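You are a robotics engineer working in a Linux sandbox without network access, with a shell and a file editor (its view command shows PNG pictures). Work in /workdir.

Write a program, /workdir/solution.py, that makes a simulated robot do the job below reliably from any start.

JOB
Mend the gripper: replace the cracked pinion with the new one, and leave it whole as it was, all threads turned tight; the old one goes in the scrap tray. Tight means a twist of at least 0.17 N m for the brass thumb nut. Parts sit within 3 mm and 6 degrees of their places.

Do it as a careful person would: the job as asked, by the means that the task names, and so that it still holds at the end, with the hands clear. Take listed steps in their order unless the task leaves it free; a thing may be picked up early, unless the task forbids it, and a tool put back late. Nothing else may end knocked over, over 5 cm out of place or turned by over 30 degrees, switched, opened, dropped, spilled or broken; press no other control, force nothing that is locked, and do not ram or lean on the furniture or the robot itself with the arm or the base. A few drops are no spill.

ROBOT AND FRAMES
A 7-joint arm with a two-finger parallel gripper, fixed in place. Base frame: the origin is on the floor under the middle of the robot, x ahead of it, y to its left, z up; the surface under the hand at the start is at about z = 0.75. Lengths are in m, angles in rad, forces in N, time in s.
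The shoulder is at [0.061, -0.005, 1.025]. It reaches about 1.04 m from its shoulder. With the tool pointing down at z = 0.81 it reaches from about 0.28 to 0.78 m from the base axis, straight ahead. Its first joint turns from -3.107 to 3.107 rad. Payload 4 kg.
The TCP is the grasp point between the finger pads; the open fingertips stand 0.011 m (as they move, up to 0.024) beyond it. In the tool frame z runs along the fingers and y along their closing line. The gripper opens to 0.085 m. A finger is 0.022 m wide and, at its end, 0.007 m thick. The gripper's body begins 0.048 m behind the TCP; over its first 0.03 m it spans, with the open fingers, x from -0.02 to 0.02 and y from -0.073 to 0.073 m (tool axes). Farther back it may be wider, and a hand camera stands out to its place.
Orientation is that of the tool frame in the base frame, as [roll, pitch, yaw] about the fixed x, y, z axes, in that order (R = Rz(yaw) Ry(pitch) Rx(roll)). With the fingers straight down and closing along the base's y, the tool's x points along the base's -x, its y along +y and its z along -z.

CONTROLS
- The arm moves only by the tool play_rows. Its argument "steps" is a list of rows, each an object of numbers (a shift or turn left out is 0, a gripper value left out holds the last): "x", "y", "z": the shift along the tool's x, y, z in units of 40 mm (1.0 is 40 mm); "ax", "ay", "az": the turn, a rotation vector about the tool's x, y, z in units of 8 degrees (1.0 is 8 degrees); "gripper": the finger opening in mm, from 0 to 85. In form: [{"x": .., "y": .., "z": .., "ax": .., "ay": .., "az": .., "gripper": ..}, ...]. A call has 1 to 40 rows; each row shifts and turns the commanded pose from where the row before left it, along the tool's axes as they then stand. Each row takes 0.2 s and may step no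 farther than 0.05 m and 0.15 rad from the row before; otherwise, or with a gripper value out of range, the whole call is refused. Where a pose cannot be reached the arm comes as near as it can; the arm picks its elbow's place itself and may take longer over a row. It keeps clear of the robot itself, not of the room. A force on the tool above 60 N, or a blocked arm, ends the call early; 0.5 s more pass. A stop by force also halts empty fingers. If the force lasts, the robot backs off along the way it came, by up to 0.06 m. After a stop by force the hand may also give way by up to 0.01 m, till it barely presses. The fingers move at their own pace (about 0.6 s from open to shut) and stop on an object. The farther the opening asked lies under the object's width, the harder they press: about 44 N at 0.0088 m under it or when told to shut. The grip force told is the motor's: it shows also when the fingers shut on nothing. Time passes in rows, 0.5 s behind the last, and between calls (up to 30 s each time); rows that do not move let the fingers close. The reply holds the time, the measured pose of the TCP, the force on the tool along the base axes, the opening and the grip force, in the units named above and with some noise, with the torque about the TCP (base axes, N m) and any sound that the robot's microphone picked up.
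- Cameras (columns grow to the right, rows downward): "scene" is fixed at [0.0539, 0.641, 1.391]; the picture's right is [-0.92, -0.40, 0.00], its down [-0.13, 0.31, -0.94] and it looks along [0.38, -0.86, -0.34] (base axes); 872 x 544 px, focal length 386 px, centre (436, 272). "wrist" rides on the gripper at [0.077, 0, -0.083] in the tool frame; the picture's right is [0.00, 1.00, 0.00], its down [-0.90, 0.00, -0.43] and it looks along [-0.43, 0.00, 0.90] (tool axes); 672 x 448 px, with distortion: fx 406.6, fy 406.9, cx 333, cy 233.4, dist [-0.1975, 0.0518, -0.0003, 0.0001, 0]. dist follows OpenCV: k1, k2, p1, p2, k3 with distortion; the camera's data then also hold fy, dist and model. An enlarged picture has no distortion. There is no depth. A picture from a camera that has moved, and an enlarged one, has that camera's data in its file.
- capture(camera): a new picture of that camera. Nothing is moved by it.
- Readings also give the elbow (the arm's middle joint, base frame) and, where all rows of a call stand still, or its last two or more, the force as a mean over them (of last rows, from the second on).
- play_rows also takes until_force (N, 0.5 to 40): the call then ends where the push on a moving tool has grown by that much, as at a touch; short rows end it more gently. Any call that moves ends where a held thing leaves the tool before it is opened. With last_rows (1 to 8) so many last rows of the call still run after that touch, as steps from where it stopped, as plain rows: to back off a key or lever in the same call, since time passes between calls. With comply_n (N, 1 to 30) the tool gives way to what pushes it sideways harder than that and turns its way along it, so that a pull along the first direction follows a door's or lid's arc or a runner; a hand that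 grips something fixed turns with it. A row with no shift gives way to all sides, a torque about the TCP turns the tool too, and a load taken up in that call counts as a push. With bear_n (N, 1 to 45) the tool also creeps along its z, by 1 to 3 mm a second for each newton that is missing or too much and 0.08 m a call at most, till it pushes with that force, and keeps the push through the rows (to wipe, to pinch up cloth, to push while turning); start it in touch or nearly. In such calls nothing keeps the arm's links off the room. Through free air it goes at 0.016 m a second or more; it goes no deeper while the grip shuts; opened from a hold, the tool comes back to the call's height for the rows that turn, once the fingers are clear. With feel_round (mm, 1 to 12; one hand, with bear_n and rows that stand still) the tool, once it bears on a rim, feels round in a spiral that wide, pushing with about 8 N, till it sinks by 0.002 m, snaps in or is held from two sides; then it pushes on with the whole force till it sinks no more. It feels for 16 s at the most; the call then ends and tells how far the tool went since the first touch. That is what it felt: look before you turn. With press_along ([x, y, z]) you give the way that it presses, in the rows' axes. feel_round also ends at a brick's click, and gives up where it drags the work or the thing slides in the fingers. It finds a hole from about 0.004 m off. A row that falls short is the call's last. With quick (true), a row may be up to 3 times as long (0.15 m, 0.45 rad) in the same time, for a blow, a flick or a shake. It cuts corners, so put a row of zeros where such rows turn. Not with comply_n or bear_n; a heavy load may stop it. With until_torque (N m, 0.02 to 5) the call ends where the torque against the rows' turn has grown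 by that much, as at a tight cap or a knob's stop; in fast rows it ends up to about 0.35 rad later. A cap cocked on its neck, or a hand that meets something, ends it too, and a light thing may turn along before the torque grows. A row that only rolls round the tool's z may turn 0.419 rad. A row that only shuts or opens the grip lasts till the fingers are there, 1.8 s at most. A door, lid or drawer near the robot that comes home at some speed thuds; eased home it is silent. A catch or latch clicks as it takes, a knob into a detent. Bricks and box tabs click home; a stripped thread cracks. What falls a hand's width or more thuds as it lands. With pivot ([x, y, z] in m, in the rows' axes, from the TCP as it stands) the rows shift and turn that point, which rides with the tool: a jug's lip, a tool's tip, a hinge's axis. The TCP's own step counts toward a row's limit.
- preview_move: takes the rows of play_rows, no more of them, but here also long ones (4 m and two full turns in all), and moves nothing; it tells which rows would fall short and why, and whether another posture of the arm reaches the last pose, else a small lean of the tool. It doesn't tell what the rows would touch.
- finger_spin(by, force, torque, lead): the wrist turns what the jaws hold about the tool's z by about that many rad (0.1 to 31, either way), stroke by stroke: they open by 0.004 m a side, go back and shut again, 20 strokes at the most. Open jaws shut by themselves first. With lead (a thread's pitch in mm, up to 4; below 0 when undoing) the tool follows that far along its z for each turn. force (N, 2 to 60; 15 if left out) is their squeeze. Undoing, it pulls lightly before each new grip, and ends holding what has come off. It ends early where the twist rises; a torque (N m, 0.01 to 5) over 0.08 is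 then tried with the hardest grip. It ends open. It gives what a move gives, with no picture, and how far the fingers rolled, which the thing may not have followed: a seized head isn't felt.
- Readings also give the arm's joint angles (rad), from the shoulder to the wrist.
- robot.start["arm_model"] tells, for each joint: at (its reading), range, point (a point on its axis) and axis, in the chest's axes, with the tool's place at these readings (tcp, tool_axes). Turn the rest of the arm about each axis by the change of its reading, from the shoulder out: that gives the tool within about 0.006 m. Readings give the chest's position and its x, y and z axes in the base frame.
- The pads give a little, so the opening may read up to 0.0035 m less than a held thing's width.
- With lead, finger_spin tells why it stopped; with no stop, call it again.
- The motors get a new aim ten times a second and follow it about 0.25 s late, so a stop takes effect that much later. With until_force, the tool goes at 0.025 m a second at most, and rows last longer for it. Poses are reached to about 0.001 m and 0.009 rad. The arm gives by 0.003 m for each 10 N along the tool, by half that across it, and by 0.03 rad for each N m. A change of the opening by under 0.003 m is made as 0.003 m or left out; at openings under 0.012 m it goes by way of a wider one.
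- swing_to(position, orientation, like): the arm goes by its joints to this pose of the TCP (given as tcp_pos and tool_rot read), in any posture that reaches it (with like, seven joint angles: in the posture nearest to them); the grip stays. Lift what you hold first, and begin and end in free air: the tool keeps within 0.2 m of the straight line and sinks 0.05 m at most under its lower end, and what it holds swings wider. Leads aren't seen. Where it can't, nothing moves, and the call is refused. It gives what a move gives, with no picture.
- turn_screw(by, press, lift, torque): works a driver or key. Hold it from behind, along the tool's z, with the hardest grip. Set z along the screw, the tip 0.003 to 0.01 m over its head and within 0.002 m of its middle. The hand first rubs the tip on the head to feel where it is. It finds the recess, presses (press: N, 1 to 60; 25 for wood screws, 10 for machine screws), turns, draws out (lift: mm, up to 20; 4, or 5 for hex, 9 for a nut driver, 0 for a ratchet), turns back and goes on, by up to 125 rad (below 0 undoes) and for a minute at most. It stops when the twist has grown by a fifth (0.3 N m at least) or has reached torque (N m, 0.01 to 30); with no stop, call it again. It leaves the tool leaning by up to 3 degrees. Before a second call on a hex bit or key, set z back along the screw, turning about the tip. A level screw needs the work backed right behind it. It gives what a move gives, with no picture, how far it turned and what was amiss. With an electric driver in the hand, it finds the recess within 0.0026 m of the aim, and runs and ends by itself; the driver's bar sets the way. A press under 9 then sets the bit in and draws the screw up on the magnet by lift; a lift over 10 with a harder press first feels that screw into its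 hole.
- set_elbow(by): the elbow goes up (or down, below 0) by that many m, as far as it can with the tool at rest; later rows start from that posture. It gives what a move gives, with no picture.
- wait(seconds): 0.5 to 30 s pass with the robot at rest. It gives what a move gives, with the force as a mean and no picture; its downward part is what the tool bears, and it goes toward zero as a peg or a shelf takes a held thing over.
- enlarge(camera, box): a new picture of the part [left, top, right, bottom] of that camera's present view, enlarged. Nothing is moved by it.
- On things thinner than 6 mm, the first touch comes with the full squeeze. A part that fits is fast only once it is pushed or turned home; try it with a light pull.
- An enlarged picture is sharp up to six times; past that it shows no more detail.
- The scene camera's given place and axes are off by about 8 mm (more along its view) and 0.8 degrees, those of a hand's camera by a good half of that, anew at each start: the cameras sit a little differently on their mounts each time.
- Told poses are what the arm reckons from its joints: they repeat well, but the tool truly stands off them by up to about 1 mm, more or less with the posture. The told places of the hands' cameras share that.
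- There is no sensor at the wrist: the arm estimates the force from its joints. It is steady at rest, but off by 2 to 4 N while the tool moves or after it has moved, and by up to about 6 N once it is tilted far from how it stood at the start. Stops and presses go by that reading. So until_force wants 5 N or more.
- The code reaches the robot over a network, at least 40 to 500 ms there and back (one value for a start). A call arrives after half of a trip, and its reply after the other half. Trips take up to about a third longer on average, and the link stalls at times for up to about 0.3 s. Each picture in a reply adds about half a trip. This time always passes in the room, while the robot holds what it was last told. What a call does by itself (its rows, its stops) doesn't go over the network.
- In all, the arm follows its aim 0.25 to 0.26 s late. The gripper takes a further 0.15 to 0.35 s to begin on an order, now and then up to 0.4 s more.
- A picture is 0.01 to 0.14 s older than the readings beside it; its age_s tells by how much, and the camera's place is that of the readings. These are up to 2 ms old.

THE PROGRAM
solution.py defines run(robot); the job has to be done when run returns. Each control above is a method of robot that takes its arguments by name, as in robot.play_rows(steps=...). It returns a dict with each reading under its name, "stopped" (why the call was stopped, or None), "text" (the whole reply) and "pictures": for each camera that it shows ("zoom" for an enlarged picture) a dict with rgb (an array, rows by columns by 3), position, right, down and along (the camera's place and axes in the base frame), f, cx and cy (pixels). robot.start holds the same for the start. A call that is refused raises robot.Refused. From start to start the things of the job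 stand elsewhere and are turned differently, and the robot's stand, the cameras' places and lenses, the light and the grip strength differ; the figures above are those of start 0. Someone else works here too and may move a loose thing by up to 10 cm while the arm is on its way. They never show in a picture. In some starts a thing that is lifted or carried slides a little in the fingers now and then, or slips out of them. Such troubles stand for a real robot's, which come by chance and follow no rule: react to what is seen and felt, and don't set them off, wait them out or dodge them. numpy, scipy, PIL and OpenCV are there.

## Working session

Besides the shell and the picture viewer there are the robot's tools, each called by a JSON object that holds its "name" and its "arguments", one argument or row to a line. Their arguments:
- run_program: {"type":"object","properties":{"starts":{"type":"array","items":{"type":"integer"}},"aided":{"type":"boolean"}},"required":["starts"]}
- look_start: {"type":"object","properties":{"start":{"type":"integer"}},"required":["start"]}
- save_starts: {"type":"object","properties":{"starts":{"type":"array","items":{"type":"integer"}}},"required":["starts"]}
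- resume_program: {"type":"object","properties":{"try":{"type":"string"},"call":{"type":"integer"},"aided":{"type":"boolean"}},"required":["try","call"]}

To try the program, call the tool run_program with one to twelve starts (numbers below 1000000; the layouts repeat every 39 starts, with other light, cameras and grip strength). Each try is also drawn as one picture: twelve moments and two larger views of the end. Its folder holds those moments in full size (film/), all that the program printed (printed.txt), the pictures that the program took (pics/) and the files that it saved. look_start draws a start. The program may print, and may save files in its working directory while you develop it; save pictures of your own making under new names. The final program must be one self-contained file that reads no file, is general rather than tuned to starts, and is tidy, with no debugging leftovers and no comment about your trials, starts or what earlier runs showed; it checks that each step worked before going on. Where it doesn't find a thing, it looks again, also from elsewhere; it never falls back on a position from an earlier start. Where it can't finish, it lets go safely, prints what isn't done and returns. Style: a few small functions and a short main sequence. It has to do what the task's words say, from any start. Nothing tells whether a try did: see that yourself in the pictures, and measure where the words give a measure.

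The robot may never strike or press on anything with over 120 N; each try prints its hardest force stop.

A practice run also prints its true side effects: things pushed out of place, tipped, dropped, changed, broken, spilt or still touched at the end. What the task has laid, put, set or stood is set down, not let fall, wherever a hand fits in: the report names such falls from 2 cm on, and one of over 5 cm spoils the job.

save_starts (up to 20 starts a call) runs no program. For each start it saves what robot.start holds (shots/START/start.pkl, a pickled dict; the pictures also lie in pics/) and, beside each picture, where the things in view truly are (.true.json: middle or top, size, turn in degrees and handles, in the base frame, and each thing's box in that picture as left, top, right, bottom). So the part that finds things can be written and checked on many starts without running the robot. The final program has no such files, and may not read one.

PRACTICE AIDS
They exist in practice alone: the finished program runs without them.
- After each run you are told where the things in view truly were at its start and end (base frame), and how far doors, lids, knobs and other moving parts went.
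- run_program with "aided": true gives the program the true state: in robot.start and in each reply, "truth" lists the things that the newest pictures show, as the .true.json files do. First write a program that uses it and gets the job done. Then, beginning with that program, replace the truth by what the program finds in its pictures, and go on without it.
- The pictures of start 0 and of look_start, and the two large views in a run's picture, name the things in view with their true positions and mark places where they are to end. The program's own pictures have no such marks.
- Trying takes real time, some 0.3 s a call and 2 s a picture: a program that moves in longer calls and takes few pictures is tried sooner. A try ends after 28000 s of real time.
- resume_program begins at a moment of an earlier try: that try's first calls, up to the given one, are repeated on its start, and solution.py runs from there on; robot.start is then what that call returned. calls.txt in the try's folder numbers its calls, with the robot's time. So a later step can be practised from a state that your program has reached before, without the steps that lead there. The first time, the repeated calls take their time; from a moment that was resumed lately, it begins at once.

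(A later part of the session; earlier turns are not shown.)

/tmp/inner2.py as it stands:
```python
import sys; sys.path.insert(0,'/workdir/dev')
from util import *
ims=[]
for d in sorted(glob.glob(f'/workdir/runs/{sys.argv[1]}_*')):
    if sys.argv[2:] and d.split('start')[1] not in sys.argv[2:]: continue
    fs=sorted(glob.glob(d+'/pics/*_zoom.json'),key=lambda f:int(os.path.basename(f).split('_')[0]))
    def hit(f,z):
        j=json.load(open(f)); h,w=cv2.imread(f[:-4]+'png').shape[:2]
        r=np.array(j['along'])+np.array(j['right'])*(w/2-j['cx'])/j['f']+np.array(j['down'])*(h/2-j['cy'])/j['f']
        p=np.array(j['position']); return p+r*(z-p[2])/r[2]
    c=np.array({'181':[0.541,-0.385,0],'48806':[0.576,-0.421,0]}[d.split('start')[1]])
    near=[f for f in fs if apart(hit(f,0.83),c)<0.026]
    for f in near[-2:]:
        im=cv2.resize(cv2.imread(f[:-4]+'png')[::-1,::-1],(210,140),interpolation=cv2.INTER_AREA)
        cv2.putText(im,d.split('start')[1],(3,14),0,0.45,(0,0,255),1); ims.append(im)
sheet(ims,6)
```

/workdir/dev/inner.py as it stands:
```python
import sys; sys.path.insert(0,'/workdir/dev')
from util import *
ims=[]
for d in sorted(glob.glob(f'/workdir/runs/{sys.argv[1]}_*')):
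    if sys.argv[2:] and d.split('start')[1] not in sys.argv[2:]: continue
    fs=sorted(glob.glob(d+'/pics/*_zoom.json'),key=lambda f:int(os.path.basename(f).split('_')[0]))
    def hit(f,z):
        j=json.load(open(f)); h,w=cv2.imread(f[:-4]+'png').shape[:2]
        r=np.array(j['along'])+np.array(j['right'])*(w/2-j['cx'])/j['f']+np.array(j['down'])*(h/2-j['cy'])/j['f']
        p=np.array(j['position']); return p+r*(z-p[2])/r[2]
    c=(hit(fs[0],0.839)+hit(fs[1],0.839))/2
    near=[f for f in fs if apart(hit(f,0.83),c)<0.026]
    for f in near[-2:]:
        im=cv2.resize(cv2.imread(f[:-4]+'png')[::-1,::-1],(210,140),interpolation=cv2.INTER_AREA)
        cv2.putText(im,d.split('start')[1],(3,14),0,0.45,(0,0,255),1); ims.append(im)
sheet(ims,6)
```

{"name": "run_program", "arguments": {
  "starts": [2001,4017,6123,8250,12345,23456,34571,45678,156789,267890,578901,989012]
}}

```text
start 2001: the program ran to its end; ended at 1161 s after 462 calls; force stops 0; side effects: none; picture: runs/039_start2001/film.png
truly, at the start (base frame, m): new pinion middle [0.32, -0.423, 0.761], turned -26.0 degrees; gripper cover middle [0.541, -0.385, 0.834], turned -135.0 degrees; gripper finger middle [0.515, -0.412, 0.861], turned -135.0 degrees; brass thumb nut middle [0.597, -0.329, 0.832], turned -135.0 degrees; gripper finger middle [0.567, -0.359, 0.861], turned 45.0 degrees; brass thumb nut middle [0.484, -0.442, 0.832], turned -135.0 degrees; scrap tray top [0.253, -0.608, 0.754], turned -115.0 degrees; leaflet middle [0.701, -0.599, 0.883], turned -141.0 degrees
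truly, at the end (base frame, m): jaw rack middle [0.528, -0.385, 0.823], turned -135.0 degrees; gripper cover middle [0.542, -0.386, 0.834], turned -135.0 degrees; gripper finger middle [0.515, -0.412, 0.861], turned -135.0 degrees; brass thumb nut middle [0.597, -0.329, 0.832], turned -156.0 degrees; gripper finger middle [0.567, -0.359, 0.861], turned 45.0 degrees; brass thumb nut middle [0.484, -0.442, 0.832], turned -163.0 degrees; cracked pinion middle [0.256, -0.605, 0.765], turned -135.0 degrees; scrap tray top [0.253, -0.608, 0.754], turned -115.0 degrees; leaflet middle [0.701, -0.599, 0.883], turned -141.0 degrees; scrap tray middle [0.253, -0.608, 0.763], turned -115.0 degrees
The gripper is mended.

start 4017: the program ran to its end; ended at 1200 s after 447 calls; force stops 0; side effects: none; picture: runs/039_start4017/film.png
truly, at the start (base frame, m): new pinion middle [0.466, -0.409, 0.761], turned 53.0 degrees; gripper cover middle [0.541, -0.315, 0.834], turned -135.0 degrees; gripper finger middle [0.515, -0.341, 0.861], turned -135.0 degrees; brass thumb nut middle [0.598, -0.258, 0.832], turned -135.0 degrees; gripper finger middle [0.567, -0.289, 0.861], turned 45.0 degrees; brass thumb nut middle [0.484, -0.371, 0.832], turned -135.0 degrees; scrap tray top [0.312, -0.483, 0.754], turned -141.0 degrees
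truly, at the end (base frame, m): jaw rack middle [0.529, -0.315, 0.823], turned -135.0 degrees; gripper cover middle [0.542, -0.315, 0.834], turned -135.0 degrees; gripper finger middle [0.515, -0.341, 0.861], turned -135.0 degrees; brass thumb nut middle [0.598, -0.258, 0.832], turned -163.0 degrees; gripper finger middle [0.567, -0.288, 0.861], turned 46.0 degrees; brass thumb nut middle [0.484, -0.371, 0.832], turned -163.0 degrees; cracked pinion middle [0.315, -0.483, 0.765], turned -135.0 degrees; scrap tray top [0.312, -0.483, 0.754], turned -141.0 degrees; leaflet middle [0.76, -0.434, 0.883], turned -156.0 degrees; scrap tray middle [0.312, -0.483, 0.763], turned -141.0 degrees
The gripper is mended.

start 6123: the program ran to its end; ended at 1280 s after 486 calls; force stops 0; side effects: none; picture: runs/039_start6123/film.png
truly, at the start (base frame, m): new pinion middle [0.466, -0.409, 0.761], turned 53.0 degrees; gripper cover middle [0.541, -0.315, 0.834], turned -135.0 degrees; gripper finger middle [0.515, -0.341, 0.861], turned -135.0 degrees; brass thumb nut middle [0.597, -0.258, 0.832], turned -135.0 degrees; gripper finger middle [0.567, -0.289, 0.861], turned 45.0 degrees; brass thumb nut middle [0.484, -0.371, 0.832], turned -135.0 degrees; scrap tray top [0.312, -0.483, 0.754], turned -141.0 degrees; leaflet middle [0.76, -0.434, 0.883], turned -156.0 degrees; scrap tray middle [0.312, -0.483, 0.763], turned -141.0 degrees
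truly, at the end (base frame, m): jaw rack middle [0.528, -0.315, 0.823], turned -135.0 degrees; gripper cover middle [0.542, -0.315, 0.834], turned -135.0 degrees; gripper finger middle [0.514, -0.341, 0.861], turned -135.0 degrees; brass thumb nut middle [0.597, -0.258, 0.832], turned -165.0 degrees; gripper finger middle [0.567, -0.288, 0.861], turned 45.0 degrees; brass thumb nut middle [0.484, -0.371, 0.832], turned 177.0 degrees; cracked pinion middle [0.314, -0.483, 0.765], turned -135.0 degrees; scrap tray top [0.312, -0.483, 0.754], turned -141.0 degrees; leaflet middle [0.76, -0.434, 0.883], turned -156.0 degrees; scrap tray middle [0.312, -0.483, 0.763], turned -141.0 degrees
Trying again: the finger slipped.
Trying again: the thumb nut slipped.
The gripper is mended.

start 8250: the program ran to its end; ended at 1077 s after 435 calls; force stops 0; side effects: none; picture: runs/039_start8250/film.png
truly, at the start (base frame, m): new pinion middle [0.475, -0.439, 0.761], turned -162.0 degrees; gripper cover middle [0.576, -0.35, 0.834], turned -135.0 degrees; gripper finger middle [0.55, -0.376, 0.861], turned -135.0 degrees; brass thumb nut middle [0.633, -0.294, 0.832], turned -135.0 degrees; gripper finger middle [0.602, -0.324, 0.861], turned 45.0 degrees; brass thumb nut middle [0.52, -0.407, 0.832], turned -135.0 degrees; scrap tray top [0.398, -0.26, 0.754], turned -37.0 degrees; scrap tray middle [0.398, -0.26, 0.763], turned -37.0 degrees
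truly, at the end (base frame, m): jaw rack middle [0.564, -0.35, 0.823], turned -135.0 degrees; gripper cover middle [0.577, -0.349, 0.834], turned -135.0 degrees; gripper finger middle [0.55, -0.377, 0.861], turned -135.0 degrees; brass thumb nut middle [0.633, -0.294, 0.832], turned -174.0 degrees; gripper finger middle [0.602, -0.323, 0.861], turned 45.0 degrees; brass thumb nut middle [0.52, -0.407, 0.832], turned -167.0 degrees; cracked pinion middle [0.401, -0.259, 0.765], turned -135.0 degrees; scrap tray top [0.398, -0.26, 0.754], turned -37.0 degrees; leaflet middle [0.716, -0.586, 0.883], turned -143.0 degrees; scrap tray middle [0.398, -0.26, 0.763], turned -37.0 degrees
The gripper is mended.

start 12345: the program ran to its end; ended at 1114 s after 453 calls; force stops 0; side effects: none; picture: runs/039_start12345/film.png
truly, at the start (base frame, m): new pinion middle [0.475, -0.439, 0.761], turned -162.0 degrees; gripper cover middle [0.576, -0.35, 0.834], turned -135.0 degrees; gripper finger middle [0.55, -0.376, 0.861], turned -135.0 degrees; brass thumb nut middle [0.633, -0.294, 0.832], turned -135.0 degrees; gripper finger middle [0.602, -0.324, 0.861], turned 45.0 degrees; brass thumb nut middle [0.52, -0.407, 0.832], turned -135.0 degrees; scrap tray top [0.398, -0.26, 0.754], turned -37.0 degrees; scrap tray middle [0.398, -0.26, 0.763], turned -37.0 degrees
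truly, at the end (base frame, m): jaw rack middle [0.564, -0.35, 0.823], turned -135.0 degrees; gripper cover middle [0.578, -0.35, 0.834], turned -135.0 degrees; gripper finger middle [0.55, -0.377, 0.861], turned -135.0 degrees; brass thumb nut middle [0.633, -0.294, 0.832], turned -172.0 degrees; gripper finger middle [0.603, -0.324, 0.861], turned 45.0 degrees; brass thumb nut middle [0.52, -0.407, 0.832], turned -165.0 degrees; cracked pinion middle [0.4, -0.259, 0.765], turned -135.0 degrees; scrap tray top [0.398, -0.26, 0.754], turned -37.0 degrees; leaflet middle [0.716, -0.586, 0.883], turned -143.0 degrees; scrap tray middle [0.398, -0.26, 0.763], turned -37.0 degrees
The gripper is mended.

start 23456: the program ran to its end; ended at 1117 s after 454 calls; force stops 0; side effects: none; picture: runs/039_start23456/film.png
truly, at the start (base frame, m): jaw rack middle [0.564, -0.42, 0.823], turned -135.0 degrees; new pinion middle [0.447, -0.609, 0.761], turned 129.0 degrees; gripper cover middle [0.576, -0.421, 0.834], turned -135.0 degrees; gripper finger middle [0.55, -0.447, 0.861], turned -135.0 degrees; brass thumb nut middle [0.633, -0.364, 0.832], turned -135.0 degrees; gripper finger middle [0.602, -0.395, 0.861], turned 45.0 degrees; brass thumb nut middle [0.52, -0.477, 0.832], turned -135.0 degrees; scrap tray top [0.34, -0.547, 0.754], turned -62.0 degrees; scrap tray middle [0.34, -0.547, 0.763], turned -62.0 degrees
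truly, at the end (base frame, m): jaw rack middle [0.564, -0.42, 0.823], turned -135.0 degrees; gripper cover middle [0.577, -0.419, 0.834], turned -135.0 degrees; gripper finger middle [0.55, -0.447, 0.861], turned -135.0 degrees; brass thumb nut middle [0.633, -0.364, 0.832], turned -164.0 degrees; gripper finger middle [0.603, -0.393, 0.861], turned 45.0 degrees; brass thumb nut middle [0.52, -0.477, 0.832], turned -168.0 degrees; cracked pinion middle [0.342, -0.548, 0.765], turned -135.0 degrees; scrap tray top [0.34, -0.547, 0.754], turned -62.0 degrees; leaflet middle [0.709, -0.657, 0.883], turned -147.0 degrees; scrap tray middle [0.34, -0.547, 0.763], turned -62.0 degrees
The gripper is mended.

start 34571: the program ran to its end; ended at 1250 s after 528 calls; force stops 0; side effects: none; picture: runs/039_start34571/film.png
truly, at the start (base frame, m): new pinion middle [0.447, -0.609, 0.761], turned 129.0 degrees; gripper cover middle [0.576, -0.421, 0.834], turned -135.0 degrees; gripper finger middle [0.55, -0.447, 0.861], turned -135.0 degrees; brass thumb nut middle [0.633, -0.364, 0.832], turned -135.0 degrees; gripper finger middle [0.602, -0.395, 0.861], turned 45.0 degrees; brass thumb nut middle [0.52, -0.477, 0.832], turned -135.0 degrees; scrap tray top [0.34, -0.547, 0.754], turned -62.0 degrees
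truly, at the end (base frame, m): jaw rack middle [0.564, -0.42, 0.823], turned -135.0 degrees; gripper cover middle [0.577, -0.421, 0.834], turned -135.0 degrees; gripper finger middle [0.55, -0.447, 0.861], turned -135.0 degrees; brass thumb nut middle [0.633, -0.364, 0.832], turned -172.0 degrees; gripper finger middle [0.603, -0.394, 0.861], turned 45.0 degrees; brass thumb nut middle [0.52, -0.477, 0.832], turned -165.0 degrees; cracked pinion middle [0.342, -0.547, 0.765], turned -135.0 degrees; scrap tray top [0.34, -0.547, 0.754], turned -62.0 degrees; leaflet middle [0.709, -0.658, 0.883], turned -147.0 degrees; scrap tray middle [0.34, -0.547, 0.763], turned -62.0 degrees
Trying again: the finger does not go on.
Trying again: the finger does not go on.
The gripper is mended.

start 45678: the program ran to its end; ended at 1215 s after 427 calls; force stops 0; side effects: none; picture: runs/039_start45678/film.png
truly, at the start (base frame, m): new pinion middle [0.618, -0.456, 0.761], turned -135.0 degrees; gripper cover middle [0.647, -0.35, 0.834], turned -135.0 degrees; gripper finger middle [0.621, -0.376, 0.861], turned -135.0 degrees; brass thumb nut middle [0.704, -0.293, 0.832], turned -135.0 degrees; gripper finger middle [0.673, -0.324, 0.861], turned 45.0 degrees; brass thumb nut middle [0.59, -0.407, 0.832], turned -135.0 degrees; scrap tray top [0.464, -0.471, 0.754], turned 19.0 degrees
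truly, at the end (base frame, m): jaw rack middle [0.634, -0.35, 0.823], turned -135.0 degrees; gripper cover middle [0.648, -0.35, 0.834], turned -135.0 degrees; gripper finger middle [0.62, -0.376, 0.861], turned -135.0 degrees; brass thumb nut middle [0.704, -0.293, 0.832], turned 179.0 degrees; gripper finger middle [0.674, -0.324, 0.861], turned 45.0 degrees; brass thumb nut middle [0.59, -0.407, 0.832], turned -170.0 degrees; cracked pinion middle [0.465, -0.472, 0.765], turned -135.0 degrees; scrap tray top [0.464, -0.471, 0.754], turned 19.0 degrees; scrap tray middle [0.464, -0.471, 0.763], turned 19.0 degrees; leaflet middle [0.829, -0.578, 0.883], turned -130.0 degrees
The gripper is mended.

start 156789: the program ran to its end; ended at 1271 s after 550 calls; force stops 0; side effects: none; picture: runs/039_start156789/film.png
truly, at the start (base frame, m): jaw rack middle [0.635, -0.35, 0.823], turned -135.0 degrees; new pinion middle [0.618, -0.456, 0.761], turned -135.0 degrees; gripper cover middle [0.647, -0.35, 0.834], turned -135.0 degrees; gripper finger middle [0.621, -0.376, 0.861], turned -135.0 degrees; brass thumb nut middle [0.704, -0.294, 0.832], turned -135.0 degrees; gripper finger middle [0.673, -0.324, 0.861], turned 45.0 degrees; brass thumb nut middle [0.59, -0.407, 0.832], turned -135.0 degrees; scrap tray top [0.464, -0.471, 0.754], turned 19.0 degrees; scrap tray middle [0.464, -0.471, 0.763], turned 19.0 degrees
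truly, at the end (base frame, m): jaw rack middle [0.635, -0.35, 0.823], turned -134.0 degrees; gripper cover middle [0.648, -0.35, 0.834], turned -135.0 degrees; gripper finger middle [0.621, -0.376, 0.861], turned -135.0 degrees; brass thumb nut middle [0.704, -0.294, 0.832], turned -168.0 degrees; gripper finger middle [0.674, -0.324, 0.861], turned 45.0 degrees; brass thumb nut middle [0.59, -0.407, 0.832], turned -167.0 degrees; cracked pinion middle [0.466, -0.47, 0.765], turned -135.0 degrees; scrap tray top [0.464, -0.471, 0.754], turned 19.0 degrees; scrap tray middle [0.464, -0.471, 0.763], turned 19.0 degrees; leaflet middle [0.829, -0.578, 0.883], turned -130.0 degrees
Trying again: the new pinion does not go on.
Trying again: the new pinion does not go on.
The gripper is mended.

start 267890: the program ran to its end; ended at 1112 s after 454 calls; force stops 0; side effects: none; picture: runs/039_start267890/film.png
truly, at the start (base frame, m): new pinion middle [0.104, -0.576, 0.761], turned 94.0 degrees; gripper cover middle [0.26, -0.555, 0.834], turned -180.0 degrees; gripper finger middle [0.223, -0.555, 0.861], turned -180.0 degrees; brass thumb nut middle [0.34, -0.555, 0.832], turned -180.0 degrees; gripper finger middle [0.297, -0.555, 0.861], turned 0.0 degrees; brass thumb nut middle [0.18, -0.555, 0.832], turned -180.0 degrees; scrap tray top [-0.008, -0.505, 0.754], turned -7.0 degrees
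truly, at the end (base frame, m): jaw rack middle [0.251, -0.546, 0.823], turned 180.0 degrees; gripper cover middle [0.261, -0.555, 0.834], turned -180.0 degrees; gripper finger middle [0.223, -0.555, 0.861], turned 180.0 degrees; brass thumb nut middle [0.34, -0.555, 0.832], turned 149.0 degrees; gripper finger middle [0.297, -0.555, 0.861], turned 0.0 degrees; brass thumb nut middle [0.18, -0.555, 0.832], turned 157.0 degrees; cracked pinion middle [-0.006, -0.506, 0.765], turned -180.0 degrees; scrap tray top [-0.008, -0.505, 0.754], turned -7.0 degrees; leaflet middle [0.245, -0.774, 0.883], turned 180.0 degrees; scrap tray middle [-0.008, -0.505, 0.763], turned -7.0 degrees
The gripper is mended.

start 578901: the program ran to its end; ended at 1220 s after 466 calls; force stops 0; side effects: none; picture: runs/039_start578901/film.png
truly, at the start (base frame, m): jaw rack middle [0.589, -0.421, 0.823], turned 45.0 degrees; new pinion middle [0.342, -0.499, 0.761], turned -23.0 degrees; gripper cover middle [0.576, -0.421, 0.834], turned -135.0 degrees; gripper finger middle [0.55, -0.447, 0.861], turned -135.0 degrees; brass thumb nut middle [0.633, -0.364, 0.832], turned -135.0 degrees; gripper finger middle [0.602, -0.395, 0.861], turned 45.0 degrees; brass thumb nut middle [0.52, -0.477, 0.832], turned -135.0 degrees; scrap tray top [0.367, -0.677, 0.754], turned -101.0 degrees; scrap tray middle [0.367, -0.677, 0.763], turned -101.0 degrees
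truly, at the end (base frame, m): jaw rack middle [0.564, -0.42, 0.823], turned -135.0 degrees; gripper cover middle [0.577, -0.421, 0.834], turned -135.0 degrees; gripper finger middle [0.55, -0.447, 0.861], turned -135.0 degrees; brass thumb nut middle [0.633, -0.364, 0.832], turned -166.0 degrees; gripper finger middle [0.602, -0.394, 0.861], turned 45.0 degrees; brass thumb nut middle [0.52, -0.477, 0.832], turned -169.0 degrees; cracked pinion middle [0.365, -0.657, 0.765], turned -135.0 degrees; scrap tray top [0.367, -0.677, 0.754], turned -101.0 degrees; leaflet middle [0.792, -0.605, 0.883], turned -129.0 degrees; scrap tray middle [0.367, -0.677, 0.763], turned -101.0 degrees
The gripper is mended.

start 989012: the program ran to its end; ended at 1302 s after 525 calls; force stops 0; side effects: none; picture: runs/039_start989012/film.png
truly, at the start (base frame, m): new pinion middle [0.514, -0.519, 0.761], turned -43.0 degrees; gripper cover middle [0.647, -0.35, 0.834], turned -135.0 degrees; gripper finger middle [0.621, -0.376, 0.861], turned -135.0 degrees; brass thumb nut middle [0.704, -0.294, 0.832], turned -135.0 degrees; gripper finger middle [0.673, -0.324, 0.861], turned 45.0 degrees; brass thumb nut middle [0.59, -0.407, 0.832], turned -135.0 degrees; scrap tray top [0.44, -0.313, 0.754], turned -37.0 degrees
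truly, at the end (base frame, m): jaw rack middle [0.635, -0.35, 0.823], turned -135.0 degrees; gripper cover middle [0.648, -0.35, 0.834], turned -135.0 degrees; gripper finger middle [0.621, -0.376, 0.861], turned -135.0 degrees; brass thumb nut middle [0.704, -0.294, 0.832], turned -164.0 degrees; gripper finger middle [0.674, -0.323, 0.861], turned 45.0 degrees; brass thumb nut middle [0.59, -0.407, 0.832], turned -145.0 degrees; cracked pinion middle [0.444, -0.313, 0.765], turned -135.0 degrees; scrap tray top [0.44, -0.313, 0.754], turned -37.0 degrees; leaflet middle [0.814, -0.472, 0.883], turned -137.0 degrees; scrap tray middle [0.44, -0.313, 0.763], turned -37.0 degrees
Trying again: the thumb nut slipped.
Trying again: the finger does not go on.
The gripper is mended.
```

```bash
cd /workdir && sed "s/^    c=(hit.*/    c=np.r_[{'2001':[.541,-.385],'4017':[.541,-.315],'6123':[.541,-.315],'8250':[.576,-.35],'12345':[.576,-.35],'23456':[.576,-.421],'34571':[.576,-.421],'45678':[.647,-.35],'156789':[.647,-.35],'267890':[.26,-.555],'578901':[.576,-.421],'989012':[.647,-.35]}[d.split('start')[1]],0]/" dev/inner.py > /tmp/inner2.py && python3 /tmp/inner2.py 039; for d in runs/039_*; do echo -n "$(grep -c finger_spin $d/calls.txt) "; done; echo; cmp solution.py dev/core.py && echo same; for d in runs/03[89]_*; do t=$(grep Trying $d/printed.txt | sed 's/Trying again: the //' | tr '\n' ' '); [ -n "$t" ] && echo "${d#runs/} $t"; done
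```

```text
4 4 4 4 4 4 4 4 4 4 4 4 
same
038_start1207 cover was not gripped. 
038_start180 thumb nut slipped. 
038_start20913 finger does not go on. finger does not go on. 
038_start305124 cover slipped. cover was not gripped. finger does not go on. 
038_start3318 thumb nut slipped. thumb nut does not stand where it was put. 
038_start5562 new pinion was not gripped. 
038_start91377 cover slipped. cover slipped. 
039_start156789 new pinion does not go on. new pinion does not go on. 
039_start34571 finger does not go on. finger does not go on. 
039_start6123 finger slipped. thumb nut slipped. 
039_start989012 thumb nut slipped. finger does not go on. 
```

View /tmp/a.png

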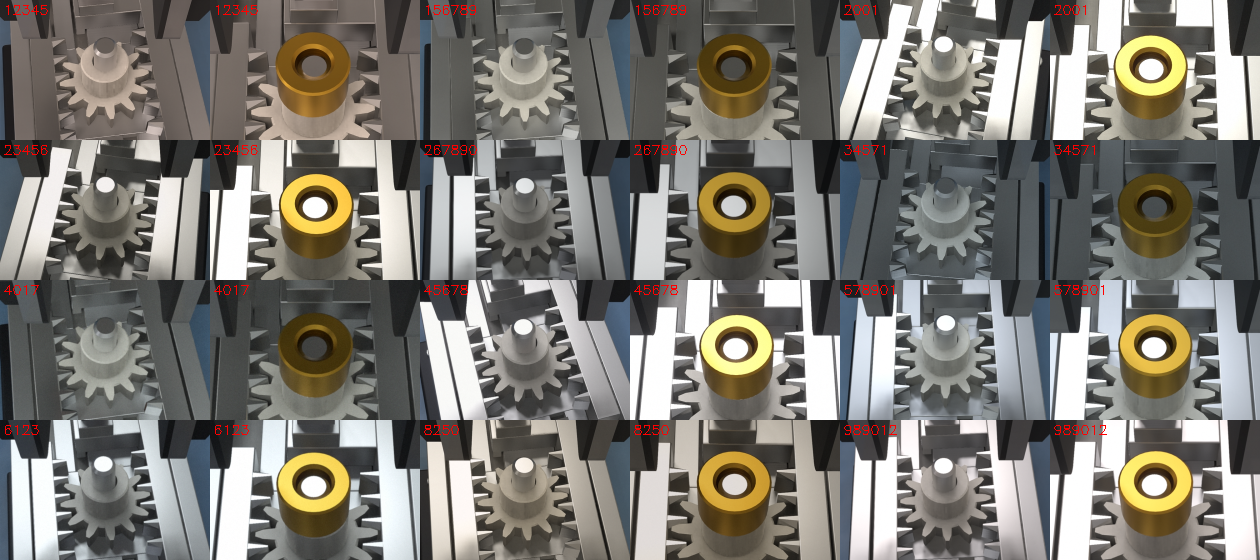

